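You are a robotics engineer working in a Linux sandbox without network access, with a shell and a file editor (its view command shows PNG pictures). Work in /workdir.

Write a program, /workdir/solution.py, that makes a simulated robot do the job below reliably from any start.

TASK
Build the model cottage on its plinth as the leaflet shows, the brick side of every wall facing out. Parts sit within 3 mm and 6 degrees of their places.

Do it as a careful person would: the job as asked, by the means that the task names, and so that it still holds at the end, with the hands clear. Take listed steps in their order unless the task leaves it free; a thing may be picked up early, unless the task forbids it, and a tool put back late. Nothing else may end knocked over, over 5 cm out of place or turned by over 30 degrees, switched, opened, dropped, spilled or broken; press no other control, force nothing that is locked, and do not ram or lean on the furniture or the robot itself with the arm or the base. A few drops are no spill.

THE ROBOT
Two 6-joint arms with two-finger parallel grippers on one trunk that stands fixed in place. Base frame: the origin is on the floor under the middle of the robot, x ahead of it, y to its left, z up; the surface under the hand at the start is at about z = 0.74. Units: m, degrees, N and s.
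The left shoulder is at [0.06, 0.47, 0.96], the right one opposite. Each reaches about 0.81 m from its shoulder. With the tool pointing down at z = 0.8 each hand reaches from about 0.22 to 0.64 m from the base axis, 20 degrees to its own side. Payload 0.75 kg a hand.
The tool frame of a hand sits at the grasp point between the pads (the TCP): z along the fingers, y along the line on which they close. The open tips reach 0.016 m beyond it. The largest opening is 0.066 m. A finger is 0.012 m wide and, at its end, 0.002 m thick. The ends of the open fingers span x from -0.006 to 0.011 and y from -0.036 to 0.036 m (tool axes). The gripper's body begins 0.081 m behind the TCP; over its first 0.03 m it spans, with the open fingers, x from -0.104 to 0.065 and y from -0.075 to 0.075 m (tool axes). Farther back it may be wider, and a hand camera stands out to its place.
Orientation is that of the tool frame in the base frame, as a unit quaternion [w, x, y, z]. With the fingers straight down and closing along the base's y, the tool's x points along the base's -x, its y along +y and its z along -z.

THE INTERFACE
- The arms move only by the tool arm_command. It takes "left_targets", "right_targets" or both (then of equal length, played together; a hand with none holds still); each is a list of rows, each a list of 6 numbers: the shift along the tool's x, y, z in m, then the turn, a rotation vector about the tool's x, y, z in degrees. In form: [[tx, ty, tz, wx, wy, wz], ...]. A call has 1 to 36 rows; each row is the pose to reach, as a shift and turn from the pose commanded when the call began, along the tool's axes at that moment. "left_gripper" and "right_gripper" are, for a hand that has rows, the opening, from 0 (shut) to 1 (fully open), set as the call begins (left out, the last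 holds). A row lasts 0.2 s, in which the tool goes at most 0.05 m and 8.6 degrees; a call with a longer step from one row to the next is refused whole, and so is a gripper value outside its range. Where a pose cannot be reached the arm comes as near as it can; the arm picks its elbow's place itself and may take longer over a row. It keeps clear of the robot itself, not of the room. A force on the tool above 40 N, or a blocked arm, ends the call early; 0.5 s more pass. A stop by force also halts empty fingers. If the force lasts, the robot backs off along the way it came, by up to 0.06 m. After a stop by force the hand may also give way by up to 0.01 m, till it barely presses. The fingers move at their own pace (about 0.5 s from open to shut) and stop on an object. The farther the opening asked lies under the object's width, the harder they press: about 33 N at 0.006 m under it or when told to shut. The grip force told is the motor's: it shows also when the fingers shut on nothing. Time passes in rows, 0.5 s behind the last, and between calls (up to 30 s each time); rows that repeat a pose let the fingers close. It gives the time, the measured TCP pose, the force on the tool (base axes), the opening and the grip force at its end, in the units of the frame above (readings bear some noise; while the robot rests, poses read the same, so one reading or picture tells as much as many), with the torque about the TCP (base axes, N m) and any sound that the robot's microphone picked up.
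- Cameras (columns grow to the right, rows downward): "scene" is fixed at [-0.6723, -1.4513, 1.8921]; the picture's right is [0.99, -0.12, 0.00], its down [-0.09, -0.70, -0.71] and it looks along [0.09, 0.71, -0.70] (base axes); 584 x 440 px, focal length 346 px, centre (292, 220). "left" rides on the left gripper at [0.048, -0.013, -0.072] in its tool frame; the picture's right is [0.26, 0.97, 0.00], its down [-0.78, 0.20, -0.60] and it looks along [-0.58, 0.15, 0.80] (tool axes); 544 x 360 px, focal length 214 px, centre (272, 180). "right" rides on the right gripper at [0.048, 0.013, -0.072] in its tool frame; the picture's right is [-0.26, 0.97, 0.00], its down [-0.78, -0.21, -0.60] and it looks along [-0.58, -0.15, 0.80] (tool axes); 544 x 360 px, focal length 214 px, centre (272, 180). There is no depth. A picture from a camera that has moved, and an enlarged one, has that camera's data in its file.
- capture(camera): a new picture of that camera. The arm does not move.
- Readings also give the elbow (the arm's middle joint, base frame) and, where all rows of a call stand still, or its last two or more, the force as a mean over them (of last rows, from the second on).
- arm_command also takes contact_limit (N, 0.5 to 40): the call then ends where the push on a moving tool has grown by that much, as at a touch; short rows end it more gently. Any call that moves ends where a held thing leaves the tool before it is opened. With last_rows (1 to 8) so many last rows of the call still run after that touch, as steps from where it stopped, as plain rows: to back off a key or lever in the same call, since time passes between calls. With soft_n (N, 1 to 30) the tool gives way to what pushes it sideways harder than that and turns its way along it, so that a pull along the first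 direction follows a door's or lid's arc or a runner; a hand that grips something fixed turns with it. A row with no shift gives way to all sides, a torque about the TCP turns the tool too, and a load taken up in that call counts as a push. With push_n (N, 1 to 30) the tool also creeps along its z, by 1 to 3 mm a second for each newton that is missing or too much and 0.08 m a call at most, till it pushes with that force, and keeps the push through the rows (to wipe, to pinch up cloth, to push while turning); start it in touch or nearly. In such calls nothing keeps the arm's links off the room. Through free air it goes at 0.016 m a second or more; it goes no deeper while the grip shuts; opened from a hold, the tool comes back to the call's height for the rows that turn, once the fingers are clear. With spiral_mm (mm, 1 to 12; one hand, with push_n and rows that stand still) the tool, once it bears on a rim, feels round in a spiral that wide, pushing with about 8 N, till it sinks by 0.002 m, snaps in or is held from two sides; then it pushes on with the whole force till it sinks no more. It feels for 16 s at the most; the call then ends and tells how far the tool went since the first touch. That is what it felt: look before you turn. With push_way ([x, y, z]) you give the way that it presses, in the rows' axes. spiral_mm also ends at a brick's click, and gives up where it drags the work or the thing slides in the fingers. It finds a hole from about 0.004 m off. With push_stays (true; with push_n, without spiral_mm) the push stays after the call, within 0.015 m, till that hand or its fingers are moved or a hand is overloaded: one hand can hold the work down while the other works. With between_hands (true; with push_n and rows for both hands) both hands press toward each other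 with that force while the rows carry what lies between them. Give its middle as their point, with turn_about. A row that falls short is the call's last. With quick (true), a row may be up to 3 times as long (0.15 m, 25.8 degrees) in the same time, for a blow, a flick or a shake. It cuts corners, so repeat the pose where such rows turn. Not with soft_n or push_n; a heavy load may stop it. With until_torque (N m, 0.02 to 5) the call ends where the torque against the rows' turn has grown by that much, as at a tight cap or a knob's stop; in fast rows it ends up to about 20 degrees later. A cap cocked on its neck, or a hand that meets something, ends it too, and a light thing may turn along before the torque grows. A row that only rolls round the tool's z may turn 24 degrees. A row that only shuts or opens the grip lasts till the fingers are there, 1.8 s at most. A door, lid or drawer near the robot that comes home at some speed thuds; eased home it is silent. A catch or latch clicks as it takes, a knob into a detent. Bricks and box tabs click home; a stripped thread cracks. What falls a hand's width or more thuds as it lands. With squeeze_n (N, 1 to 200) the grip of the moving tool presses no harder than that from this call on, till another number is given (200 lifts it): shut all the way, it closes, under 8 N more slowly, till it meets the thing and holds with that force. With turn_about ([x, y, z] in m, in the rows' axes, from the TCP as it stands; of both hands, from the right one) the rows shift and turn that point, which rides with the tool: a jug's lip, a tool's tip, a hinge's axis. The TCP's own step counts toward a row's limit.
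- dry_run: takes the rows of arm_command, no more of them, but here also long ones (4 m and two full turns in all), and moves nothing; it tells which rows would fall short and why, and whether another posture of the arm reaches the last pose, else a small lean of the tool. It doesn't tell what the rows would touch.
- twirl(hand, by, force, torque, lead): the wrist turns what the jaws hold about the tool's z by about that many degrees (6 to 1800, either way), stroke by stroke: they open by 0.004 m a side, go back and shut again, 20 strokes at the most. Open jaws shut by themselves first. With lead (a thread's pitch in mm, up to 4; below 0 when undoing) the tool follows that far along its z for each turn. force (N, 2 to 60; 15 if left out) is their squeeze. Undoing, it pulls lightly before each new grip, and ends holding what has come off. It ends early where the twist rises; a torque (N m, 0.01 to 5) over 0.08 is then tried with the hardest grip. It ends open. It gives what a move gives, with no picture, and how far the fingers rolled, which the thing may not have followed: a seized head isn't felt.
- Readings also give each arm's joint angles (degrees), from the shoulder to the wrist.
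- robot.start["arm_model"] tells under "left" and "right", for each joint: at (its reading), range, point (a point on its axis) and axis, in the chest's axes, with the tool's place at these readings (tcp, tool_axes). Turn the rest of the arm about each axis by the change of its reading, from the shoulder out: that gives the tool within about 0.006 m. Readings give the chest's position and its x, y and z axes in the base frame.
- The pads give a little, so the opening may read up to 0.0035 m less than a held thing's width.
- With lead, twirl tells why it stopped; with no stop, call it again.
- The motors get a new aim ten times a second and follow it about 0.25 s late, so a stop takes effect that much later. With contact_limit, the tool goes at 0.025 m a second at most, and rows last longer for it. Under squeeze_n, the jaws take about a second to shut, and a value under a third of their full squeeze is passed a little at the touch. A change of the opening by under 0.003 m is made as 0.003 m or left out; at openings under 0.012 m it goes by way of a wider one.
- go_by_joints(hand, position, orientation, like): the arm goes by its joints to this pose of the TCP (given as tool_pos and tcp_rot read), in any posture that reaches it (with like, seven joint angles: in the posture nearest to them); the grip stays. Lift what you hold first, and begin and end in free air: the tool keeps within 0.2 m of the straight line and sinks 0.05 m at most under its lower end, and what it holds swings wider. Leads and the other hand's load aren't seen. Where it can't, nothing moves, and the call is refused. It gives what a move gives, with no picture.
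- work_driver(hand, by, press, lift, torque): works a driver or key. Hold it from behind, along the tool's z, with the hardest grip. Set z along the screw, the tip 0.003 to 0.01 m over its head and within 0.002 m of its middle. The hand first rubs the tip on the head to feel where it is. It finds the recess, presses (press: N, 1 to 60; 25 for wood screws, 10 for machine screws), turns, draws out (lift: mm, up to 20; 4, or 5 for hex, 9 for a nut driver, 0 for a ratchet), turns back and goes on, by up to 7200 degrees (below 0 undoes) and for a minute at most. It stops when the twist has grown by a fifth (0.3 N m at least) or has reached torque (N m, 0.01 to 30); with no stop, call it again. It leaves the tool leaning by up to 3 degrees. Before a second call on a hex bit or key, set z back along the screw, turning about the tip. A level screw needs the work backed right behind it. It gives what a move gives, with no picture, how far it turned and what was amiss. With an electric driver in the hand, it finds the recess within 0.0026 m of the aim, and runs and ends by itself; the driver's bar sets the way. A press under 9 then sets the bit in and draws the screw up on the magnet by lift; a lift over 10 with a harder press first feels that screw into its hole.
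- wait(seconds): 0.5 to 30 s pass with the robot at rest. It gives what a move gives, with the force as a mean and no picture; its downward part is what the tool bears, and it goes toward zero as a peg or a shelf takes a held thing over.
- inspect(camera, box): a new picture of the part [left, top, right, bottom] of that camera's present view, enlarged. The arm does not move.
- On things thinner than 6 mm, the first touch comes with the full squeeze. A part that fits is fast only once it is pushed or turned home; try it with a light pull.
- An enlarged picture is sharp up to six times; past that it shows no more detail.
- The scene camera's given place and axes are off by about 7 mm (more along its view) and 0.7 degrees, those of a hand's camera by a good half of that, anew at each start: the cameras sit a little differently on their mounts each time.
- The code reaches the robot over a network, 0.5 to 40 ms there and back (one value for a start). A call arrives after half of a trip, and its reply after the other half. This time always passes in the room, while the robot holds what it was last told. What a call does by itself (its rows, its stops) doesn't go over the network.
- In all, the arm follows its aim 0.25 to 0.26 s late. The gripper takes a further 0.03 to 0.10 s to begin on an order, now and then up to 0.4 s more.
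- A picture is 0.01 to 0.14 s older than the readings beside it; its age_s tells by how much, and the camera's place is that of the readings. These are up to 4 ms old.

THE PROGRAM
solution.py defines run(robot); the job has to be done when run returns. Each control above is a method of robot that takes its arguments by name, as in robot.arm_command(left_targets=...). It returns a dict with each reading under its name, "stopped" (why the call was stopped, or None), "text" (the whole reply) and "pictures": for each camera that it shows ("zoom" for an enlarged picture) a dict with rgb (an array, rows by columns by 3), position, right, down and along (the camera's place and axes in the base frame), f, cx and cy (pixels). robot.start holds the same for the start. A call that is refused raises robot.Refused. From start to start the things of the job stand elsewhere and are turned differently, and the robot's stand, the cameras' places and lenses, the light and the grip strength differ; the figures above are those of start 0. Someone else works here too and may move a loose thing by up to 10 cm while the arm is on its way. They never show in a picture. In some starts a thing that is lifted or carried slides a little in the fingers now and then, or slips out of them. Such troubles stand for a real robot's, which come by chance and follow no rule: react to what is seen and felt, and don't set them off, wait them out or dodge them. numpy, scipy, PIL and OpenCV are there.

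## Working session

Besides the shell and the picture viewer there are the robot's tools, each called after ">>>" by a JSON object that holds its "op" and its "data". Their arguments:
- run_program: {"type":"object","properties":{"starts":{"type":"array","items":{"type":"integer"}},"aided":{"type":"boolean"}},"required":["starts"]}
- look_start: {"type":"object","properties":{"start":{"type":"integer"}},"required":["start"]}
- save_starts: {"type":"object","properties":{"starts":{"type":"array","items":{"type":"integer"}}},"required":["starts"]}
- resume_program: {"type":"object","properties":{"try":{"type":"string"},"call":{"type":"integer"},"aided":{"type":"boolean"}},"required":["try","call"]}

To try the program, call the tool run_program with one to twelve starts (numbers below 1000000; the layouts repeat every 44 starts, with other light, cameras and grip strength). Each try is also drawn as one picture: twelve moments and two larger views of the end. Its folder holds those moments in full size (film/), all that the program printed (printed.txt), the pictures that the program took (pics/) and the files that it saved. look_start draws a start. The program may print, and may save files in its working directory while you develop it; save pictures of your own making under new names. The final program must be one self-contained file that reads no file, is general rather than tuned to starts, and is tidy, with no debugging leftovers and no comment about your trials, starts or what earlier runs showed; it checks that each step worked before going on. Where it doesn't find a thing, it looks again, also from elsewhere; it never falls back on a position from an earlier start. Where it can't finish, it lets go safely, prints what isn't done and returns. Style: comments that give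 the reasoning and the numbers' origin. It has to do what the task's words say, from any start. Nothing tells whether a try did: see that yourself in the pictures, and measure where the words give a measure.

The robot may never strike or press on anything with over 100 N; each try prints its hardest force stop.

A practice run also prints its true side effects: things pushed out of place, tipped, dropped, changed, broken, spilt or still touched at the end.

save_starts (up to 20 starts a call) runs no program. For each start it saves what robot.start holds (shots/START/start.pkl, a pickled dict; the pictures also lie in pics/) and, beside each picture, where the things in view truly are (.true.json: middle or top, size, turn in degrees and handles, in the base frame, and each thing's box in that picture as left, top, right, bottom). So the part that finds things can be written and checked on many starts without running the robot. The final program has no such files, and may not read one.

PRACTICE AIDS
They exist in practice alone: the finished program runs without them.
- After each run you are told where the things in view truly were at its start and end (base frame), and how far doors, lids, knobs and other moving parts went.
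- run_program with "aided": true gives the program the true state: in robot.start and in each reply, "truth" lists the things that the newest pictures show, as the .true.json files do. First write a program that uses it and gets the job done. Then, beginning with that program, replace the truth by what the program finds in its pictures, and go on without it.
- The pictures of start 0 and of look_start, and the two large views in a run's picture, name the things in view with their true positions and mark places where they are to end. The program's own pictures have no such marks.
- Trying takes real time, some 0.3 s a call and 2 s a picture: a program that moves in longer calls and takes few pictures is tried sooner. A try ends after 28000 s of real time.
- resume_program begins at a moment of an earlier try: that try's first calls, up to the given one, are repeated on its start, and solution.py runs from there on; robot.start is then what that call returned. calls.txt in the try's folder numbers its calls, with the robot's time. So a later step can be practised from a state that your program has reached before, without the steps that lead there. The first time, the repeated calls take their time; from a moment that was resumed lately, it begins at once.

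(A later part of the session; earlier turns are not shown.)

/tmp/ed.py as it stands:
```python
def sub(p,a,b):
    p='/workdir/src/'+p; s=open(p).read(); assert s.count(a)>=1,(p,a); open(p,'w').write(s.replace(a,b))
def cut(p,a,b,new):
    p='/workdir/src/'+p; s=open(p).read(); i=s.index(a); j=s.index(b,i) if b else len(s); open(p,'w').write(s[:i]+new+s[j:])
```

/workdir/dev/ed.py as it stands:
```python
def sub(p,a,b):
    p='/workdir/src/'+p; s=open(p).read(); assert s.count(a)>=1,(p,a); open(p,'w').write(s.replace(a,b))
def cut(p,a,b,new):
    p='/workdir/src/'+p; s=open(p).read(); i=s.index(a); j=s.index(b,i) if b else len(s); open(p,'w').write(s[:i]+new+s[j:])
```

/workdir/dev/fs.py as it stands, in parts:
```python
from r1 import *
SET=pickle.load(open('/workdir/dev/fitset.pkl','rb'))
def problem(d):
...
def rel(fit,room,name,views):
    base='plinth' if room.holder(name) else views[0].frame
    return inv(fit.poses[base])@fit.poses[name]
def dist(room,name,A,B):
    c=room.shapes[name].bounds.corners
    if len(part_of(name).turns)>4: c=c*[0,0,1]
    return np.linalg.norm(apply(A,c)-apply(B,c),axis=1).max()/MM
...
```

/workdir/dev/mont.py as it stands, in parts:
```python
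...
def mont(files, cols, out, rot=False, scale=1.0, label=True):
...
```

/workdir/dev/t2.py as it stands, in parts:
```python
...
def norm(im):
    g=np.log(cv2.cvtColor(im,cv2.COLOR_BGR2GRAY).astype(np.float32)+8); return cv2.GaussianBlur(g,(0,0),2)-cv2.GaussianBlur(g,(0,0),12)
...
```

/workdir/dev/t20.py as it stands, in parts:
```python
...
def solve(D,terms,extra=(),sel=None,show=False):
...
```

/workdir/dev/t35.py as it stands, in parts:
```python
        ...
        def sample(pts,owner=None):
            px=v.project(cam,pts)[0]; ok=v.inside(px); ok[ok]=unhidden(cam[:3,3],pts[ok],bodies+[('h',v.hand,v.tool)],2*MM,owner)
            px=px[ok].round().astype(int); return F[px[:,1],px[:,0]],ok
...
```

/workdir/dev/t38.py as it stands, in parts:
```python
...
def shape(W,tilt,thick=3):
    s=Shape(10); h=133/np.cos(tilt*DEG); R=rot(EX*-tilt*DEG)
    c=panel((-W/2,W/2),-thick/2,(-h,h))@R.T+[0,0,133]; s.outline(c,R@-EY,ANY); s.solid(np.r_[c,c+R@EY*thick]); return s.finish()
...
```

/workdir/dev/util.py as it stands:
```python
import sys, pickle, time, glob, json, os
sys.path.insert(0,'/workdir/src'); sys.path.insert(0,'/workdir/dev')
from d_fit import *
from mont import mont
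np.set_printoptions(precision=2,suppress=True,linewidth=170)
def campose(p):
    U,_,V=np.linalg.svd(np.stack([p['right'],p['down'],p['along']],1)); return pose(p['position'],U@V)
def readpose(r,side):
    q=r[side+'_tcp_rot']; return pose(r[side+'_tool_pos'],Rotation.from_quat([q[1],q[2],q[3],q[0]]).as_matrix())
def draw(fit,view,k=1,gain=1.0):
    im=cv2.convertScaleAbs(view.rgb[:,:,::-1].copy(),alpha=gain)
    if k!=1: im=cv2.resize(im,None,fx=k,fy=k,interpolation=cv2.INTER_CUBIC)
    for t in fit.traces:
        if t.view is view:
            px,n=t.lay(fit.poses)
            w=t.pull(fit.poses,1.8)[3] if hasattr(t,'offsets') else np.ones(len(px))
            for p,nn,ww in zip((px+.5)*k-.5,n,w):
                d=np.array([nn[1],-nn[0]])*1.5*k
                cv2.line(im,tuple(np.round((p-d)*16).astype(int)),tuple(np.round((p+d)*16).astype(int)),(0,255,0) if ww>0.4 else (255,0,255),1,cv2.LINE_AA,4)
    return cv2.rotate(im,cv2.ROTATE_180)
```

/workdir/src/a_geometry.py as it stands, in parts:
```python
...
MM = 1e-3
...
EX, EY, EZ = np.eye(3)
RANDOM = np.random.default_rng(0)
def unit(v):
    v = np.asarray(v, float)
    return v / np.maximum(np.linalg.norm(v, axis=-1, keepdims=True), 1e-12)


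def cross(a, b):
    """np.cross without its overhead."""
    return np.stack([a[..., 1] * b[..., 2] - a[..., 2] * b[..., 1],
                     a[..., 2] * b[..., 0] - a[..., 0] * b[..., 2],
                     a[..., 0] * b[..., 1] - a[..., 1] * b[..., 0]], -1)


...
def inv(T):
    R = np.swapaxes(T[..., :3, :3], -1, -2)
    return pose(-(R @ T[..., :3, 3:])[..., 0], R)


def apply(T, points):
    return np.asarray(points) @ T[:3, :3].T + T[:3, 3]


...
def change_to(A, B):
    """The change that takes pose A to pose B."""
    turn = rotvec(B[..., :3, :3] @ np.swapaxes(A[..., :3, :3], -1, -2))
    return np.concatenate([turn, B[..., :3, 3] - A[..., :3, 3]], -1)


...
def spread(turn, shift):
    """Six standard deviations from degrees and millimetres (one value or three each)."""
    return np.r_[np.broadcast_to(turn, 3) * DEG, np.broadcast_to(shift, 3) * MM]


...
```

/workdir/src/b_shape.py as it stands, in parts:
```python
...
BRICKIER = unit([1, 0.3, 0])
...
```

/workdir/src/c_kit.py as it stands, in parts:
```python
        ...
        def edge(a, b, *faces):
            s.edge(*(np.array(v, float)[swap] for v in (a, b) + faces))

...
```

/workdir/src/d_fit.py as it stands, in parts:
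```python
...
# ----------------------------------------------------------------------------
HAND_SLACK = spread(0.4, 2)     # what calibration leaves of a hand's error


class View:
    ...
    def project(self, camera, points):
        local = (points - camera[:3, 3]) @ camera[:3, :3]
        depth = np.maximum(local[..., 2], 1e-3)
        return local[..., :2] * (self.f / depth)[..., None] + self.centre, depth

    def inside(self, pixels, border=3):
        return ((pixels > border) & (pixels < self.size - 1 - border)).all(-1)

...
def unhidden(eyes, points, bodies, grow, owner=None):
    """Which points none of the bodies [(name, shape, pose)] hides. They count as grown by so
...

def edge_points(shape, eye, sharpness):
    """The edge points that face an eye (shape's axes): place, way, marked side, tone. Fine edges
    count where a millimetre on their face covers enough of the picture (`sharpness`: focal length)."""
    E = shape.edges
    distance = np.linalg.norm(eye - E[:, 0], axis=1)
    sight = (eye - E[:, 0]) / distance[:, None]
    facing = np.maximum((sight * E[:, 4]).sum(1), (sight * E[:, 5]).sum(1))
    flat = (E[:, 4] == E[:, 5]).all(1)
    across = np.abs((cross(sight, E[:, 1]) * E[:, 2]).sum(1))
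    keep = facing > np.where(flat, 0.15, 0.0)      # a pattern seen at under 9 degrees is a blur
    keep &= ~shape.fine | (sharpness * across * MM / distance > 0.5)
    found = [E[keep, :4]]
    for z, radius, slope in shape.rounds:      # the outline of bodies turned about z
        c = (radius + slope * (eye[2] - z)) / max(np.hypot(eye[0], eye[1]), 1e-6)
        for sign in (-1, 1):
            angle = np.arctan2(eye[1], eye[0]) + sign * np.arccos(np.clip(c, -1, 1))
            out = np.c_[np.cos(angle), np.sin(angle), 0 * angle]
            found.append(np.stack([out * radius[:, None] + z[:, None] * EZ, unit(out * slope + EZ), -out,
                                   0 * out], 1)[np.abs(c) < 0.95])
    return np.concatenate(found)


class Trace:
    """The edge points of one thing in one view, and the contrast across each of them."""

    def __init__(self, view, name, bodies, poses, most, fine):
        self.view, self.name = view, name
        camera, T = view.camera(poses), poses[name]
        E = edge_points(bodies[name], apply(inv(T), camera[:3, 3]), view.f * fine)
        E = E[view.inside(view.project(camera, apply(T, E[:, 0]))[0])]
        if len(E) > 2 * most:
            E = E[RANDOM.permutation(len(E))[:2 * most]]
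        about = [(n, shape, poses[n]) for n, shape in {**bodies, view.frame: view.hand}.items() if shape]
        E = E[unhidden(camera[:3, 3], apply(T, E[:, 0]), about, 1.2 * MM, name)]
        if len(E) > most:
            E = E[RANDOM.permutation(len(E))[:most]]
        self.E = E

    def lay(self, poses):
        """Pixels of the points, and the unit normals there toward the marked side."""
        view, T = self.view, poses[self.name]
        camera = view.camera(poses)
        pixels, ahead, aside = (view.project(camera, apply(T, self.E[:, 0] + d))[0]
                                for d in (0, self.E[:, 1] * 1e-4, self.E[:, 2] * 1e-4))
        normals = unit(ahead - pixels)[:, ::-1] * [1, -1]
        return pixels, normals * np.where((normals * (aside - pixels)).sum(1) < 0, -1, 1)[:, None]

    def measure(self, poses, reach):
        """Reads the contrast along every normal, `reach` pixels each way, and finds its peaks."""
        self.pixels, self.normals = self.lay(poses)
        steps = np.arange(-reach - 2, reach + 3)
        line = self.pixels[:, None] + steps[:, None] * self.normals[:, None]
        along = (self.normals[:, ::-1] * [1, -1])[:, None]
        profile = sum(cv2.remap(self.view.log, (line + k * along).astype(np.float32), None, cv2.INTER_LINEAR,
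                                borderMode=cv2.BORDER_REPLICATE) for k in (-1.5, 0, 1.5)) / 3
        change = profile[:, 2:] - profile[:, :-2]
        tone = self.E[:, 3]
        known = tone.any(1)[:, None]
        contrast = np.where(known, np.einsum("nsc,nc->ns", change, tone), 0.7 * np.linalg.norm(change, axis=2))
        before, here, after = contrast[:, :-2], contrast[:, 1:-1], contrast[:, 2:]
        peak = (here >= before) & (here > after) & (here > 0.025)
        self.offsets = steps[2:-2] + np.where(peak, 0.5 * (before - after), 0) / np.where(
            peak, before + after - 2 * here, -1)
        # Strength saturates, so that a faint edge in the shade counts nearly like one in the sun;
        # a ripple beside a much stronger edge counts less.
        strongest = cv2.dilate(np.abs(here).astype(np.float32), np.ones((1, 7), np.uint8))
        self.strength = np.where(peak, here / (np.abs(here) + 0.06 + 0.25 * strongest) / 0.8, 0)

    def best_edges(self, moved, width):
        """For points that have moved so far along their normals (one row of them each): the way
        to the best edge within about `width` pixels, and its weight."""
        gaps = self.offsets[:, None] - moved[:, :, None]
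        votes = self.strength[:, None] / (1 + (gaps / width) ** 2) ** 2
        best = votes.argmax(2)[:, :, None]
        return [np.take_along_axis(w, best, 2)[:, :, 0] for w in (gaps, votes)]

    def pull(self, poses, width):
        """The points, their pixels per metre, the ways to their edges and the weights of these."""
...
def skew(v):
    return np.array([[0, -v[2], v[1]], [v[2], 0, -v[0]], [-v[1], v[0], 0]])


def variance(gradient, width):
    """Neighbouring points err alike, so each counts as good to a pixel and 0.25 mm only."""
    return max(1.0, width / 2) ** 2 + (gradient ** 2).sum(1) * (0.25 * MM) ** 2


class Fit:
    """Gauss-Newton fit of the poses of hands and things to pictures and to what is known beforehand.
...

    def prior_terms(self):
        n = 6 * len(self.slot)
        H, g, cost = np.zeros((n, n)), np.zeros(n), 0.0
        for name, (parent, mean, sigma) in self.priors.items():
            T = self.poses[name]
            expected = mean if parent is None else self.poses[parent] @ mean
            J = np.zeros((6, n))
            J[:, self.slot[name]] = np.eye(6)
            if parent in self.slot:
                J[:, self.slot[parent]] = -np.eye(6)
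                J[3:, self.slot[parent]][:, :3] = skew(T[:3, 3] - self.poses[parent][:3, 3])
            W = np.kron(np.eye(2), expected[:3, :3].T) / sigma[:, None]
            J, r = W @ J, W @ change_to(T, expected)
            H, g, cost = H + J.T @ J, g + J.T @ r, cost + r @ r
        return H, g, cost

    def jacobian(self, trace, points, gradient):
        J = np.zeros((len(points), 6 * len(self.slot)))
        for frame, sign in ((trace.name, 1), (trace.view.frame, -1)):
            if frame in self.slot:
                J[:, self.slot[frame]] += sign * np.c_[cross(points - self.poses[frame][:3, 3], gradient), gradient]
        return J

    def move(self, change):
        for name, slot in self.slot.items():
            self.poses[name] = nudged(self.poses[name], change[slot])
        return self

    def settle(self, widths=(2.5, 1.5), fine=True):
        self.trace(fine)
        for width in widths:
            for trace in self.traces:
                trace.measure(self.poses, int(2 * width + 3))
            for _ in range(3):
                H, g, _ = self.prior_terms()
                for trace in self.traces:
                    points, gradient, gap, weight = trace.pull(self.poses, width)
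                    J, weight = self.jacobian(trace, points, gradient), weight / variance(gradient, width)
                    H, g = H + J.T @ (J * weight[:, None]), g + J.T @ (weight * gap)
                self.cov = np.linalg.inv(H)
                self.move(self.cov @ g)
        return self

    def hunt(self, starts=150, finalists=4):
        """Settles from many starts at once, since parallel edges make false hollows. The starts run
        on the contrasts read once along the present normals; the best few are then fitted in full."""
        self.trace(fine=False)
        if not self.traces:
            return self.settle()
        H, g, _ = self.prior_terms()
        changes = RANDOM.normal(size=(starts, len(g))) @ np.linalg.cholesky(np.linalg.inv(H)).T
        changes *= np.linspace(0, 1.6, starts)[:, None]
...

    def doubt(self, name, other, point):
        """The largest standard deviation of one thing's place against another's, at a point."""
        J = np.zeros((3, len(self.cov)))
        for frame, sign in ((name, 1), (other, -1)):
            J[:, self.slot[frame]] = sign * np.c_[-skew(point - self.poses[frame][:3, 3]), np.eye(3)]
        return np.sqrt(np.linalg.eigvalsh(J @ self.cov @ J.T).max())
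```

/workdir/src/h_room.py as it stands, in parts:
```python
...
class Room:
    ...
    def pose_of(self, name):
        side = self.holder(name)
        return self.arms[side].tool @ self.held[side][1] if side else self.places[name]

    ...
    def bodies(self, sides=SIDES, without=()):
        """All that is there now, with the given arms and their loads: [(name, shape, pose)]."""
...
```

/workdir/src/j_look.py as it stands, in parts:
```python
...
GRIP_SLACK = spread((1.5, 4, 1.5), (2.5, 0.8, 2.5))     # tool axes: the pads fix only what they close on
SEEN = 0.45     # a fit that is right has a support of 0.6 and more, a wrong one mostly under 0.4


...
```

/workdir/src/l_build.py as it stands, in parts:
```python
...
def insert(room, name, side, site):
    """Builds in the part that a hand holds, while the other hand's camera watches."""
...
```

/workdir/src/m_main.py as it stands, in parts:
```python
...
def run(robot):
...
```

```bash
cd /workdir; cp -r src /tmp/src_026; cat > /tmp/e.py <<'E'
import sys; sys.path.insert(0,'/workdir/dev')
from ed import *
cut('d_fit.py','def edge_points(','    def lay(self','''def edge_points(shape, eye, sharpness):
    """The edge points that face an eye (shape's axes): place, way, marked side, tone; and their worth,
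    which is less along a foreshortened edge. Fine edges count where a millimetre on their face covers
    enough of the picture (`sharpness`: focal length). Any first few of the points are a fair sample."""
    E = shape.edges
    distance = np.linalg.norm(eye - E[:, 0], axis=1)
    sight = (eye - E[:, 0]) / distance[:, None]
    facing = np.maximum((sight * E[:, 4]).sum(1), (sight * E[:, 5]).sum(1))
    flat = (E[:, 4] == E[:, 5]).all(1)
    across = np.abs((cross(sight, E[:, 1]) * E[:, 2]).sum(1))
    keep = facing > np.where(flat, 0.15, 0.0)      # a pattern seen at under 9 degrees is a blur
    keep &= ~shape.fine | (sharpness * across * MM / distance > 0.5)
    keep &= ~shape.fine | (E[:, 3] != BRICKIER).any(1) | (across > GRAZE)     # bricks hide their joints
    found, kept, fine = [E[:, :4]], [keep], [shape.fine]
    for z, radius, slope in shape.rounds:      # the outline of bodies turned about z
        c = (radius + slope * (eye[2] - z)) / max(np.hypot(eye[0], eye[1]), 1e-6)
        for sign in (-1, 1):
            angle = np.arctan2(eye[1], eye[0]) + sign * np.arccos(np.clip(c, -1, 1))
            out = np.c_[np.cos(angle), np.sin(angle), 0 * angle]
            found.append(np.stack([out * radius[:, None] + z[:, None] * EZ, unit(out * slope + EZ), -out, 0 * out], 1))
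            kept, fine = kept + [np.abs(c) < 0.95], fine + [np.zeros(len(c), bool)]
    E, keep, fine = map(np.concatenate, (found, kept, fine))
    worth = np.maximum(np.linalg.norm(cross(unit(eye - E[:, 0]), E[:, 1]), axis=1), 0.3) * np.where(fine, FINE, 1)
    order = np.argsort(np.arange(len(E)) * 0.618034 % 1 * (1 + fine))
    return E[order[keep[order]]], worth[order[keep[order]]]


GRAZE, FINE = 0.45, 0.7


class Trace:
    """The edge points of one thing in one view, and the contrast across each of them."""

    def __init__(self, view, name, bodies, poses, most, fine):
        self.view, self.name = view, name
        camera, T = view.camera(poses), poses[name]
        E, worth = edge_points(bodies[name], apply(inv(T), camera[:3, 3]), view.f * fine)
        points = apply(T, E[:, 0])
        chosen = np.flatnonzero(view.inside(view.project(camera, points)[0]))[:3 * most]
        about = [(n, shape, poses[n]) for n, shape in {**bodies, view.frame: view.hand}.items() if shape]
        chosen = chosen[unhidden(camera[:3, 3], points[chosen], about, 1.2 * MM, name)][:most]
        self.E, self.worth = E[chosen], worth[chosen]

''')
sub('d_fit.py','''here / (np.abs(here) + 0.06 + 0.25 * strongest) / 0.8, 0)''','''here / (np.abs(here) + 0.06 + 0.25 * strongest) / 0.8, 0) * self.worth[:, None]''')
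cut('d_fit.py','    def prior_terms(','    def jacobian(','''    def prior_terms(self):
        """The priors as equations J change = r, in standard deviations."""
        J, r = np.zeros((6 * len(self.slot),) * 2), np.zeros(6 * len(self.slot))
        for name, (parent, mean, sigma) in self.priors.items():
            T, rows = self.poses[name], self.slot[name]
            expected = mean if parent is None else self.poses[parent] @ mean
            J[rows, rows] = np.eye(6)
            if parent in self.slot:
                J[rows, self.slot[parent]] = -np.eye(6)
                J[rows, self.slot[parent]][3:, :3] = skew(T[:3, 3] - self.poses[parent][:3, 3])
            W = np.kron(np.eye(2), expected[:3, :3].T) / sigma[:, None]
            J[rows], r[rows] = W @ J[rows], W @ change_to(T, expected)
        return J, r

''')
sub('d_fit.py','''                H, g, _ = self.prior_terms()
                for trace in self.traces:
                    points''','''                J, r = self.prior_terms()
                H, g = J.T @ J, J.T @ r
                for trace in self.traces:
                    points''')
cut('d_fit.py','    def hunt(','    def doubt(','''    def leaps(self, share, starts=150, count=3):
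        """The best few unlike changes found by settling from many starts at once, on contrasts that are read
        but once. Each start draws a `share` of the frames anew; so do its heirs, if it has done well."""
        self.trace(fine=False)
        if not self.traces:
            return [np.zeros(6 * len(self.slot))]
        P, r = self.prior_terms()

        def redrawn(changes, share):
            anew = np.repeat(RANDOM.random((starts, len(self.slot))) < share, 6, 1) * (np.arange(starts) > 0)[:, None]
            draws = RANDOM.normal(size=changes.shape) * RANDOM.uniform(0.3, 1.6, (starts, 1))
            return np.linalg.solve(P, np.where(anew, draws + r, changes @ P.T).T).T

        changes, terms = redrawn(np.zeros((starts, len(r))), share), []
        for trace in self.traces:
            points = apply(self.poses[trace.name], trace.E[:, 0])
            gradient = trace.view.gradient(trace.view.camera(self.poses), points, trace.lay(self.poses)[1])
            J = self.jacobian(trace, points, gradient)
            reach = int(min(60, np.percentile(np.abs(J @ changes.T), 98) + 5))
            trace.measure(self.poses, reach)
            steps, used = np.arange(-reach - 5, reach + 6), np.flatnonzero(J.any(0))
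            tables = {width: trace.best_edges(steps + np.zeros((len(J), 1)), width) for width in (5, 2)}
            terms.append((J[:, used], used, gradient, steps, tables))
        results = []
        for _ in range(GENS):
            for width in (5, 5, 5, 2, 2, 2):
                misses = r - changes @ P.T
                H, g, score = P.T @ P + np.zeros((starts, 1, 1)), misses @ P, -0.5 * (misses ** 2).sum(1)
                for J, used, gradient, steps, tables in terms:
                    moved = changes[:, used] @ J.T
                    at = np.arange(len(J)), np.clip(np.rint(moved).astype(int) - steps[0], 0, len(steps) - 1)
                    gaps, votes = (table[at] for table in tables[width])
                    weight = votes / variance(gradient, width)
                    H[:, used[:, None], used] += (weight @ (J[:, :, None] * J[:, None]).reshape(len(J), -1)).reshape(starts, len(used), -1)
                    g[:, used] += (weight * (gaps + steps[at[1]] - moved)) @ J
                    score += votes.sum(1)
                changes = changes + np.linalg.solve(H, g[:, :, None])[:, :, 0]
            results.append((changes, score))
            changes = redrawn(changes[np.argsort(-score)[np.arange(starts) % 10]], 0.4)
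        changes, score = map(np.concatenate, zip(*results))
        shifts, chosen = [changes[:, used] @ J.T for J, used, *_ in terms], []
        for i in np.argsort(-score)[:starts]:
            if len(chosen) < count and all(max(np.abs(s[i] - s[k]).mean() for s in shifts) > 2.5 for k in chosen):
                chosen.append(i)
        return changes[chosen]

    def hunt(self):
        """Parallel edges make false hollows, so this leaps from hollow to hollow while it finds a better one."""
        best, merit = self, -np.inf
        for share in (1, 0.5, 0.5, 0.5):
            fit = max((best.branch(change).settle((3,), fine=False).settle() for change in best.branch().leaps(share)), key=Fit.merit)
            gain = fit.merit() - merit
            best, merit = (fit, fit.merit()) if gain > 0 else (best, merit)
            if gain < 0.005:
                break
        return best

    def branch(self, change=None):
        fit = Fit(self.views, self.poses, self.priors, self.bodies, self.traced, self.most)
        return fit if change is None else fit.move(change)

    def votes(self, name=None, frame=None):
        """What the edge points (of one thing, in one view) are worth, what they have found, and their number."""
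        traces = [t for t in self.traces if name in (None, t.name) and frame in (None, t.view.frame)]
        return (sum(t.worth.sum() for t in traces), sum(t.pull(self.poses, 1.8)[3].sum() for t in traces),
                sum(len(t.E) for t in traces))

    def merit(self):
        """The support of all things, less what the fit costs against the priors."""
        worth, found, _ = self.votes()
        return (found - 0.5 * (self.prior_terms()[1] ** 2).sum()) / (worth + 10)

    def support(self, name, frame=None):
        """The share of a thing's edge points that lie on an edge, and how many are in sight."""
        worth, found, count = self.votes(name, frame)
        return found / max(worth, 1), count

''')
sub('d_fit.py','GRAZE, FINE = 0.45, 0.7','GRAZE, FINE, GENS = 0.45, 0.7, 2')
E
python /tmp/e.py; cd dev; sed -i 's/w=t.pull(fit.poses,1.8)\[3\] if/w=t.pull(fit.poses,1.8)[3]\/t.worth if/' util.py;  export OMP_NUM_THREADS=1; (python fs.py new 0 > /tmp/n0.txt & python fs.py new 1 > /tmp/n1.txt; wait); cat /tmp/n0.txt /tmp/n1.txt | sort -n | cut -c1-150
```

```text
0 start13 11 door 1 [0.1 0.  0.1 0.2 0.1 0.1] [0.74 0.76 0.75 0.74 0.74 0.74] 83 
time per fit 0.6937089030333333
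time per fit 1.1839781732666665
1 start13 12 door 2 [0.  1.1 0.1 0.  0.  1.1] [0.78 0.77 0.78 0.78 0.78 0.77] 152 
2 start13 14 stack 1 [0.  0.  0.1 0.  0.  0. ] [0.69 0.69 0.69 0.69 0.69 0.69] 250 
3 start13 15 stack 2 [0.  0.6 0.5 0.6 0.6 0.6] [0.7 0.7 0.7 0.7 0.7 0.7] 500 
4 start13 17 pier 1 1 [0.  0.1 0.3 0.1 0.3 0.1] [0.74 0.74 0.74 0.74 0.74 0.73] 132 
5 start13 19 pier 1 2 [0.2 0.  0.2 0.  0.  0. ] [0.77 0.77 0.77 0.77 0.77 0.77] 393 
6 start13 52 pier 1 2 [0. 0. 0. 0. 0. 0.] [0.79 0.79 0.79 0.79 0.79 0.79] 375 
7 start13 54 pier 2 1 [0. 0. 0. 0. 0. 0.] [0.68 0.68 0.68 0.68 0.68 0.68] 82 
8 start13 55 pier 2 2 [4.8 3.1 0.  0.  9.3 5.2] [0.59 0.66 0.68 0.69 0.55 0.57] 197 <<<
9 start13 60 pier 4 1 [0.7 0.7 0.7 0.  0.7 0.7] [0.67 0.67 0.67 0.66 0.67 0.67] 160 
10 start13 61 pier 4 2 [0.2 0.  0.2 0.3 0.2 0.2] [0.64 0.66 0.66 0.65 0.66 0.65] 356 
11 start13 64 pier 3 1 [0. 0. 0. 0. 0. 0.] [0.7 0.7 0.7 0.7 0.7 0.7] 82 
12 start13 65 pier 3 2 [0.  0.1 0.  0.  0.  0.1] [0.7  0.71 0.7  0.7  0.7  0.71] 210 
13 start13 67 first gable 1 [0. 0. 0. 0. 0. 0.] [0.76 0.77 0.76 0.76 0.76 0.77] 85 
14 start13 68 first gable 2 [0.  0.1 0.  0.  0.  0.2] [0.76 0.76 0.76 0.76 0.76 0.76] 166 
15 start13 70 second gable 1 [0. 0. 0. 0. 0. 0.] [0.63 0.63 0.63 0.63 0.63 0.63] 89 
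16 start13 71 second gable 2 [0.  0.4 0.  0.5 0.5 0. ] [0.75 0.74 0.75 0.74 0.74 0.75] 303 
17 start13 75 doorway wall 1 [0. 0. 0. 0. 0. 0.] [0.77 0.76 0.76 0.76 0.76 0.76] 66 
18 start13 76 doorway wall 2 [0.5 0.  0.5 0.5 0.  0. ] [0.69 0.69 0.69 0.69 0.69 0.69] 298 
19 start13 78 weathered wall 1 [0.  0.  0.  0.9 0.  0. ] [0.83 0.83 0.83 0.83 0.83 0.83] 61 
20 start13 79 weathered wall 2 [0.6 0.7 1.6 0.  0.6 0.7] [0.75 0.76 0.75 0.74 0.75 0.75] 77 
21 start13 82 roof 1 [0.1 0.1 0.  0.1 0.1 0.1] [0.76 0.76 0.76 0.76 0.76 0.76] 148 
22 start13 83 roof 2 [0.8 0.6 0.  0.1 0.  0.7] [0.71 0.71 0.71 0.71 0.71 0.71] 280 
23 start13 85 lamp post 1 [0. 0. 0. 0. 0. 0.] [0.74 0.74 0.75 0.75 0.75 0.75] 42 
24 start13 86 lamp post 2 [0.1 0.  0.1 0.1 0.1 0.1] [0.68 0.68 0.67 0.68 0.68 0.67] 91 
25 start13 88 pot 1 [0. 0. 0. 0. 0. 0.] [0.84 0.84 0.84 0.84 0.84 0.84] 76 
26 start13 89 pot 2 [0.1 0.2 0.  0.6 0.  0.5] [0.82 0.82 0.82 0.82 0.82 0.81] 119 
27 start30 11 door 1 [0.5 0.  0.1 0.1 0.1 0.1] [0.65 0.65 0.65 0.65 0.65 0.65] 83 
28 start30 12 door 2 [0.1 0.1 0.  0.  0.  0. ] [0.7  0.7  0.69 0.69 0.69 0.7 ] 144 
29 start30 14 stack 1 [0. 0. 0. 0. 0. 0.] [0.64 0.64 0.64 0.64 0.64 0.64] 237 
30 start30 15 stack 2 [0.6 2.  2.4 2.4 0.  2. ] [0.52 0.54 0.62 0.62 0.63 0.61] 482 <<<
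31 start30 17 pier 4 1 [0. 0. 0. 0. 0. 0.] [0.77 0.77 0.77 0.77 0.77 0.77] 213 
32 start30 22 pier 4 2 [0.2 0.  0.2 0.2 0.2 0. ] [0.69 0.69 0.69 0.69 0.69 0.69] 310 
33 start30 24 pier 1 1 [0. 0. 0. 0. 0. 0.] [0.7  0.7  0.71 0.71 0.7  0.7 ] 141 
34 start30 25 pier 1 2 [0. 0. 0. 0. 0. 0.] [0.63 0.63 0.63 0.63 0.63 0.63] 306 
35 start30 27 pier 2 1 [0.3 0.3 1.8 0.  1.8 1.8] [0.72 0.72 0.67 0.73 0.67 0.67] 181 
36 start30 28 pier 2 2 [0.6 0.6 0.  0.6 0.7 0.7] [0.6  0.6  0.61 0.6  0.6  0.6 ] 387 
37 start30 30 pier 3 1 [0.  0.1 0.1 0.  0.  0. ] [0.69 0.69 0.69 0.69 0.69 0.69] 103 
38 start30 31 pier 3 2 [0.  0.  0.  2.5 0.1 3.1] [0.64 0.64 0.64 0.63 0.64 0.64] 241 <<<
39 start30 33 first gable 1 [0.  0.  0.  0.  0.  2.2] [0.71 0.71 0.71 0.71 0.71 0.71] 85 <<<
40 start30 34 first gable 2 [0.1 0.1 0.1 0.  0.1 0.1] [0.69 0.69 0.69 0.69 0.69 0.69] 180 
41 start30 36 second gable 1 [0. 0. 0. 0. 0. 0.] [0.77 0.77 0.77 0.77 0.77 0.77] 77 
42 start30 37 second gable 2 [0.6 0.5 1.4 0.  0.1 0.1] [0.6  0.59 0.59 0.6  0.6  0.6 ] 287 
43 start30 39 doorway wall 1 [3.2 4.6 1.2 0.  3.5 2.9] [0.66 0.67 0.67 0.65 0.62 0.63] 72 <<<
44 start30 40 doorway wall 2 [0.3 0.  0.  0.  0.4 0.4] [0.69 0.69 0.69 0.69 0.69 0.69] 303 
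45 start6 13 door 1 [0.1 0.2 0.  0.1 0.  0.1] [0.7  0.67 0.7  0.69 0.7  0.69] 83 
46 start6 14 door 2 [0. 0. 0. 0. 0. 0.] [0.68 0.68 0.68 0.68 0.68 0.68] 215 
47 start6 16 stack 1 [0.7 0.  0.  0.  0.  0. ] [0.62 0.64 0.64 0.64 0.64 0.64] 201 
48 start6 17 stack 2 [0. 0. 0. 0. 0. 0.] [0.57 0.57 0.57 0.57 0.57 0.57] 473 
49 start6 21 pier 4 1 [0. 0. 0. 0. 0. 0.] [0.72 0.72 0.72 0.72 0.72 0.72] 127 
50 start6 22 pier 4 2 [ 0.   0.1 10.9  0.   0.6  0. ] [0.64 0.64 0.58 0.65 0.65 0.65] 255 <<<
51 start6 25 pier 1 1 [0.  0.  0.  0.  0.1 1.9] [0.71 0.71 0.71 0.71 0.71 0.69] 222 
52 start6 29 pier 1 2 [0.  0.  0.  0.  0.1 0. ] [0.66 0.66 0.66 0.66 0.66 0.66] 309 
53 start6 31 pier 2 1 [0.5 0.5 0.  0.5 0.5 0. ] [0.63 0.63 0.64 0.63 0.63 0.64] 199 
54 start6 48 pier 2 2 [0.  0.1 0.1 0.  0.  0. ] [0.71 0.7  0.7  0.71 0.71 0.71] 408 
55 start6 49 pier 2 2 [0.  0.1 0.  0.  0.1 0. ] [0.75 0.75 0.75 0.75 0.75 0.75] 340 
56 start6 51 pier 3 1 [0. 0. 0. 0. 0. 0.] [0.72 0.72 0.72 0.72 0.72 0.72] 154 
57 start6 53 pier 3 2 [0.  0.3 0.2 0.2 0.3 0.3] [0.64 0.64 0.64 0.64 0.64 0.64] 304 
58 start6 55 first gable 1 [2.7 2.7 2.6 2.5 0.  0. ] [0.61 0.61 0.59 0.61 0.63 0.63] 79 <<<
59 start6 57 first gable 2 [0.  0.  0.  0.5 0.2 0. ] [0.57 0.57 0.57 0.57 0.57 0.57] 312 
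60 start6 59 second gable 1 [0. 0. 0. 0. 0. 0.] [0.7 0.7 0.7 0.7 0.7 0.7] 65 
61 start6 77 second gable 2 [0.2 0.2 0.2 3.2 0.2 0. ] [0.69 0.69 0.69 0.68 0.69 0.7 ] 127 <<<
62 start6 78 second gable 2 [0.3 0.6 0.1 0.1 0.2 0. ] [0.67 0.68 0.66 0.66 0.66 0.67] 168 
63 start6 81 doorway wall 1 [ 6.1  2.1  9.2 10.   9.1  0. ] [0.59 0.63 0.58 0.58 0.59 0.68] 101 <<<
64 start6 82 doorway wall 2 [0.  0.1 0.  0.  0.  0. ] [0.65 0.65 0.65 0.65 0.65 0.65] 318 
65 start6 84 weathered wall 1 [0.1 0.  3.3 0.  3.3 0.1] [0.61 0.61 0.62 0.61 0.62 0.6 ] 68 <<<
66 start6 86 weathered wall 2 [0.2 0.  0.2 0.6 0.2 0. ] [0.74 0.74 0.74 0.74 0.74 0.74] 101 
67 start6 88 roof 1 [0. 0. 0. 0. 0. 0.] [0.71 0.71 0.71 0.71 0.71 0.71] 201 
68 start6 106 roof 1 [0. 0. 0. 0. 0. 0.] [0.71 0.71 0.71 0.71 0.71 0.71] 199 
69 start6 107 roof 2 [0.1 0.1 0.1 0.  0.2 0.1] [0.67 0.67 0.67 0.67 0.67 0.67] 202 
70 start40 11 door 1 [1.2 2.5 2.5 2.5 2.5 0. ] [0.78 0.76 0.76 0.76 0.76 0.8 ] 83 <<<
71 start40 12 door 2 [0.  0.  0.6 0.  5.4 0.2] [0.67 0.67 0.67 0.67 0.68 0.67] 163 <<<
72 start40 14 stack 1 [0.  0.  0.  1.6 0.1 0. ] [0.7  0.69 0.7  0.69 0.69 0.7 ] 121 
73 start40 15 stack 2 [1.5 0.1 0.  0.  0.1 0. ] [0.63 0.64 0.64 0.64 0.64 0.64] 374 
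74 start40 17 pier 2 1 [0.  0.  0.  0.1 6.6 0. ] [0.6  0.6  0.6  0.6  0.61 0.61] 212 <<<
75 start40 19 pier 2 2 [0.1 0.1 0.1 0.1 0.1 0. ] [0.64 0.64 0.64 0.64 0.64 0.64] 379 
76 start40 21 pier 1 1 [0.5 0.  0.4 0.5 0.5 0.3] [0.73 0.73 0.73 0.72 0.73 0.72] 132 
77 start40 22 pier 1 2 [0. 0. 0. 0. 0. 0.] [0.67 0.67 0.67 0.67 0.67 0.67] 308 
78 start40 24 pier 3 1 [0.  0.  0.2 0.  0.1 0.2] [0.68 0.68 0.68 0.68 0.68 0.68] 149 
79 start40 25 pier 3 2 [0.  0.2 0.1 0.  0.3 0.1] [0.54 0.55 0.53 0.53 0.55 0.53] 289 
```

```bash
cd /workdir/dev; cat > fs2.py <<'E'
from fs import *
ims=[]
for i in map(int,sys.argv[1:]):
    room,views,name,slack,marks=problem(SET[i])
    fits=[measure(room,views,name,slack,marks) for _ in range(8)]
    fits.sort(key=lambda f:-f.merit()); R=[rel(f,room,name,views) for f in fits]
    ds=[dist(room,name,R[0],r) for r in R]
    for f,d in zip(fits,ds): print(i,round(f.merit(),3),round(d,1),[np.round(f.support(name,v.frame),2) for v in views],[round(f.support(n)[0],2) for n in marks],round((f.prior_terms()[1]**2).sum(),1),change_to(room.pose_of(name),f.poses[name])/spread(1,1))
    ims+=[draw(fits[0],v,gain=1.3) for v in (views*2)[:2]]
mont(ims,2,'/tmp/a.jpg')
E
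OMP_NUM_THREADS=1 python fs2.py 8 30 50 71
```

```text
8 0.737 0.0 [array([ 0.65, 88.  ]), array([  0.72, 109.  ])] [0.83, 0.77] 17.4 [ 1.95 -2.08 -0.08  1.39 -0.82  5.57]
8 0.734 0.4 [array([ 0.64, 88.  ]), array([  0.72, 110.  ])] [0.83, 0.77] 17.2 [ 1.94 -1.93 -0.32  1.49 -0.87  5.41]
8 0.703 4.0 [array([ 0.49, 91.  ]), array([  0.7, 117. ])] [0.79, 0.78] 11.5 [-0.2  -1.04 -0.98  1.92 -0.51  4.14]
8 0.701 3.5 [array([ 0.46, 91.  ]), array([  0.72, 108.  ])] [0.8, 0.77] 11.1 [ 0.19 -1.14 -0.87  1.82 -0.55  4.07]
8 0.699 3.1 [array([ 0.44, 88.  ]), array([  0.73, 121.  ])] [0.8, 0.77] 14.0 [ 0.19 -1.52 -0.8   1.72 -0.48  4.67]
8 0.696 9.0 [array([ 0.54, 86.  ]), array([  0.58, 113.  ])] [0.81, 0.77] 7.3 [-2.18 -0.16 -1.49 -0.42 -4.83 -0.13]
8 0.695 3.8 [array([ 0.47, 86.  ]), array([  0.7, 125. ])] [0.79, 0.77] 13.6 [-0.21 -1.3  -1.07  1.66 -0.56  4.23]
8 0.68 8.1 [array([ 0.41, 82.  ]), array([  0.58, 109.  ])] [0.81, 0.77] 10.4 [ 2.88 -2.62 -1.45  0.96 -2.35 -1.7 ]
30 0.669 0.0 [array([  0.68, 233.  ]), array([  0.58, 250.  ])] [0.72, 0.75] 12.3 [-0.07 -0.37 -1.36  1.11  0.33  3.01]
30 0.667 1.6 [array([  0.68, 234.  ]), array([  0.57, 250.  ])] [0.72, 0.75] 9.1 [-0.16 -0.61 -1.62  0.8   0.5   3.89]
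30 0.667 1.7 [array([  0.68, 235.  ]), array([  0.57, 250.  ])] [0.72, 0.74] 9.0 [-0.14 -0.64 -1.56  0.82  0.52  3.91]
30 0.667 1.6 [array([  0.68, 234.  ]), array([  0.56, 250.  ])] [0.72, 0.74] 9.0 [-0.16 -0.63 -1.45  0.82  0.49  3.87]
30 0.667 1.7 [array([  0.68, 234.  ]), array([  0.56, 250.  ])] [0.72, 0.74] 9.1 [-0.15 -0.63 -1.57  0.81  0.5   3.89]
30 0.667 0.7 [array([  0.69, 232.  ]), array([  0.57, 250.  ])] [0.71, 0.75] 14.0 [-0.08 -0.35 -0.39  1.36  0.19  2.66]
30 0.666 1.7 [array([  0.68, 235.  ]), array([  0.55, 250.  ])] [0.72, 0.75] 8.0 [-0.2  -0.66 -0.46  0.92  0.38  3.78]
30 0.665 0.9 [array([  0.69, 232.  ]), array([  0.57, 250.  ])] [0.71, 0.74] 14.0 [-0.08 -0.32  0.06  1.37  0.15  2.63]
50 0.665 0.0 [array([ 0.75, 64.  ]), array([  0.62, 191.  ])] [0.73, 0.67] 8.6 [-1.52 -0.27 -0.59  0.33 -3.4   5.21]
50 0.665 0.1 [array([ 0.75, 64.  ]), array([  0.62, 192.  ])] [0.73, 0.67] 8.6 [-1.53 -0.29 -0.59  0.33 -3.38  5.24]
50 0.664 0.1 [array([ 0.73, 64.  ]), array([  0.62, 192.  ])] [0.73, 0.67] 8.6 [-1.52 -0.27 -0.52  0.34 -3.38  5.24]
50 0.656 0.5 [array([ 0.73, 64.  ]), array([  0.62, 192.  ])] [0.73, 0.65] 9.5 [-1.39 -0.33 -0.87  0.5  -3.62  4.9 ]
50 0.641 5.1 [array([ 0.45, 76.  ]), array([  0.63, 182.  ])] [0.72, 0.67] 8.6 [ 2.02  1.07 -2.45 -0.21 -2.59  3.14]
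50 0.638 3.5 [array([ 0.36, 58.  ]), array([  0.65, 183.  ])] [0.72, 0.66] 9.9 [-0.63  0.08 -1.66  0.73 -5.03  3.5 ]
50 0.627 7.3 [array([ 0.54, 61.  ]), array([  0.52, 191.  ])] [0.73, 0.67] 8.0 [-0.59 -0.04 -2.31 -0.06 -3.3  -1.71]
50 0.623 6.1 [array([ 0.52, 68.  ]), array([  0.5, 191. ])] [0.74, 0.66] 7.4 [-0.11 -0.1  -2.32 -0.26 -2.65 -0.39]
71 0.706 0.0 [array([ 0.71, 80.  ]), array([ 0.66, 84.  ])] [0.75] 9.1 [ 1.43 -0.79 -2.09  0.98  3.29 -0.15]
71 0.705 0.7 [array([ 0.71, 80.  ]), array([ 0.66, 84.  ])] [0.75] 8.2 [ 1.01 -0.69 -1.99  0.77  2.78 -0.35]
71 0.704 0.5 [array([ 0.7, 80. ]), array([ 0.66, 84.  ])] [0.75] 8.4 [ 1.12 -0.72 -2.01  0.82  2.91 -0.31]
71 0.704 0.7 [array([ 0.7, 80. ]), array([ 0.66, 84.  ])] [0.75] 8.2 [ 1.01 -0.69 -2.01  0.77  2.78 -0.35]
71 0.704 0.6 [array([ 0.7, 80. ]), array([ 0.66, 84.  ])] [0.75] 8.3 [ 1.11 -0.71 -2.    0.82  2.9  -0.32]
71 0.704 0.6 [array([ 0.69, 80.  ]), array([ 0.65, 84.  ])] [0.75] 8.2 [ 1.08 -0.72 -1.98  0.81  2.87 -0.32]
71 0.704 0.6 [array([ 0.7, 80. ]), array([ 0.65, 84.  ])] [0.75] 8.3 [ 1.1  -0.73 -2.    0.82  2.9  -0.3 ]
71 0.702 0.1 [array([ 0.69, 81.  ]), array([ 0.66, 84.  ])] [0.75] 9.3 [ 1.39 -0.79 -2.14  0.93  3.2  -0.2 ]
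```

View /tmp/a.jpg

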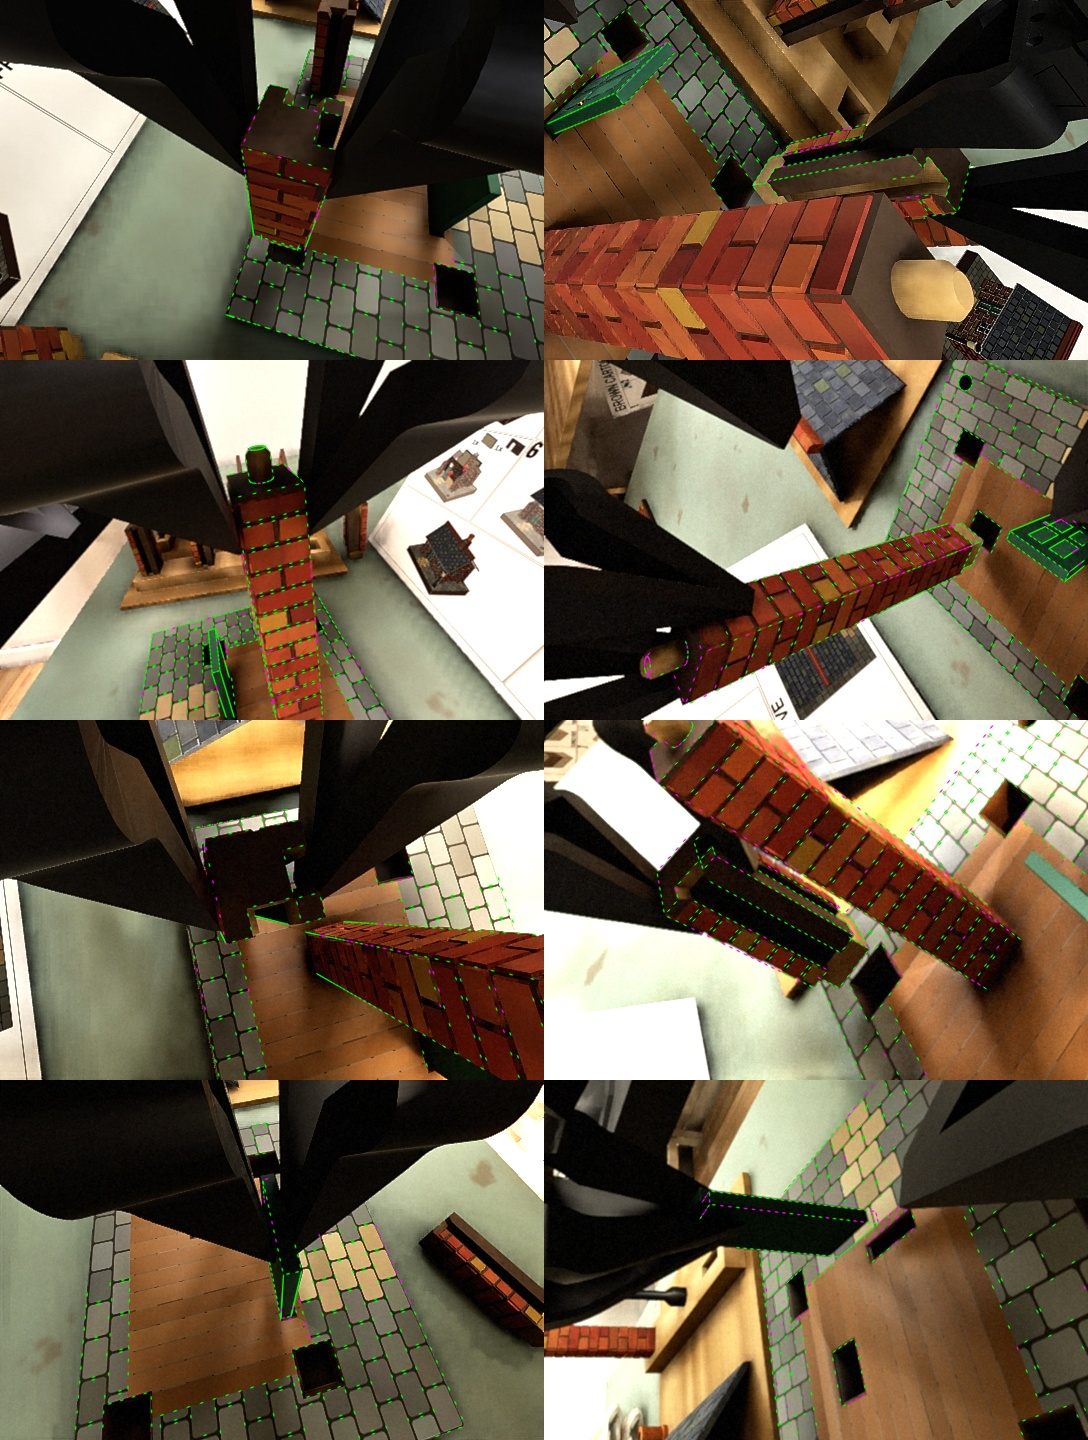

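```bash
cd /workdir; cat > /tmp/e.py <<'E'
import sys; sys.path.insert(0,'/workdir/dev')
from ed import *
cut('d_fit.py','    def hunt(','    def branch(','''    def hunt(self, patience=7):
        """Parallel edges make false hollows, so this leaps from hollow to hollow while it finds a better
        one, and farther and farther while some view speaks against the first traced thing."""
        best, merit = self, -np.inf
        for k in range(patience):
            leaps = best.branch().leaps(0.5 if k else 1, 1.6 + 0.2 * k)
            fit = max((best.branch(change).settle((3,), fine=False).settle() for change in leaps), key=Fit.merit)
            gain = fit.merit() - merit
            best, merit = (fit, fit.merit()) if gain > 0 else (best, merit)
            if gain < 0.005 and (best.weakest(self.traced[0]) > SURE or best.support(self.traced[0])[0] < 0.8 * SEEN):
                break
        return best

    def weakest(self, name):
        """A thing's least support in the views that show a fair part of it."""
        return min([s for s, n in (self.support(name, view.frame) for view in self.views) if n >= 25], default=1)

''')
sub('d_fit.py','def leaps(self, share, starts=150','def leaps(self, share, scale, starts=150')
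sub('d_fit.py','RANDOM.uniform(0.3, 1.6, (starts, 1))','RANDOM.uniform(0.3, scale, (starts, 1))')
sub('d_fit.py',"HAND_SLACK = spread(0.4, 2)     # what calibration leaves of a hand's error\n","""HAND_SLACK = spread(0.4, 2)     # what calibration leaves of a hand's error
SEEN, SURE = 0.48, 0.58         # a right fit mostly has more support than these; one in a false hollow lies between
""")
sub('j_look.py',"SEEN = 0.45     # a fit that is right has a support of 0.6 and more, a wrong one mostly under 0.4\n","")
E
python /tmp/e.py; cd dev; export OMP_NUM_THREADS=1; (python fs.py new 0 > /tmp/n0.txt & python fs.py new 1 > /tmp/n1.txt; wait); cat /tmp/n0.txt /tmp/n1.txt | sort -n | cut -c1-150 | grep -E "<<<|time"; python - <<'E'
import sys; sys.path.insert(0,'/workdir/dev')
from fs import *
import cProfile,pstats
P=[problem(SET[i]) for i in (3,8,16,22,44)]
def go():
    for p in P: measure(*p)
cProfile.run('go()','/tmp/prof'); pstats.Stats('/tmp/prof').sort_stats('cumtime').print_stats(22)
E
```

```text
time per fit 0.9903915170541667
time per fit 1.500426908275
8 start13 55 pier 2 2 [4.  0.1 0.  1.9 8.4 4. ] [0.62 0.69 0.68 0.61 0.55 0.62] 197 <<<
22 start13 83 roof 2 [0.6 0.  1.6 2.4 0.1 0. ] [0.71 0.71 0.71 0.69 0.71 0.71] 280 <<<
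35 start30 27 pier 2 1 [0.  2.  2.1 0.  0.  0. ] [0.72 0.67 0.67 0.72 0.72 0.72] 193 <<<
38 start30 31 pier 3 2 [0.1 0.1 0.  0.  0.  2.5] [0.64 0.64 0.64 0.64 0.64 0.63] 242 <<<
43 start30 39 doorway wall 1 [0.  3.4 2.  0.  0.7 1.3] [0.65 0.67 0.66 0.65 0.63 0.65] 71 <<<
50 start6 22 pier 4 2 [0.1 4.  4.2 0.  1.2 6.1] [0.64 0.6  0.61 0.65 0.63 0.62] 256 <<<
58 start6 55 first gable 1 [0.  0.  2.7 0.  2.7 0.3] [0.63 0.63 0.59 0.63 0.59 0.63] 79 <<<
63 start6 81 doorway wall 1 [10.6  0.  10.4  9.2 10.4 10.3] [0.61 0.71 0.58 0.58 0.59 0.59] 101 <<<
70 start40 11 door 1 [2.2 2.2 2.2 2.2 0.  0.9] [0.76 0.76 0.76 0.76 0.78 0.78] 83 <<<
Sat Dec 26 13:38:48 2026    /tmp/prof

         3156442 function calls (3132547 primitive calls) in 11.886 seconds

   Ordered by: cumulative time
   List reduced from 228 to 22 due to restriction <22>

   ncalls  tottime  percall  cumtime  percall filename:lineno(function)
        1    0.000    0.000   11.904   11.904 {built-in method builtins.exec}
        1    0.000    0.000   11.904   11.904 <string>:1(<module>)
        1    0.000    0.000   11.904   11.904 <stdin>:5(go)
        5    0.001    0.000   11.904    2.381 /workdir/src/j_look.py:46(measure)
        5    0.003    0.001   11.898    2.380 /workdir/src/d_fit.py:277(hunt)
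28993/5098    0.018    0.000    8.546    0.002 {built-in method builtins.max}
       60    0.001    0.000    8.314    0.139 /workdir/src/d_fit.py:283(<genexpr>)
       90    0.118    0.001    8.298    0.092 /workdir/src/d_fit.py:215(settle)
      105    0.005    0.000    6.300    0.060 /workdir/src/d_fit.py:185(trace)
      875    0.012    0.000    6.295    0.007 /workdir/src/d_fit.py:186(<genexpr>)
      770    0.055    0.000    6.283    0.008 /workdir/src/d_fit.py:106(__init__)
      770    0.200    0.000    5.538    0.007 /workdir/src/d_fit.py:60(unhidden)
    35354    2.307    0.000    4.415    0.000 /workdir/src/a_geometry.py:131(entry)
       15    0.732    0.049    3.326    0.222 /workdir/src/d_fit.py:231(leaps)
   239061    1.549    0.000    1.549    0.000 {method 'reduce' of 'numpy.ufunc' objects}
      491    0.095    0.000    1.092    0.002 /workdir/src/d_fit.py:189(prior_terms)
   121109    0.094    0.000    0.925    0.000 {method 'sum' of 'numpy.ndarray' objects}
      907    0.234    0.000    0.920    0.001 /workdir/src/d_fit.py:125(measure)
     3092    0.550    0.000    0.916    0.000 /workdir/src/d_fit.py:146(best_edges)
     2785    0.043    0.000    0.661    0.000 /workdir/src/a_geometry.py:77(change_to)
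     2908    0.036    0.000    0.621    0.000 /workdir/src/d_fit.py:154(pull)
```

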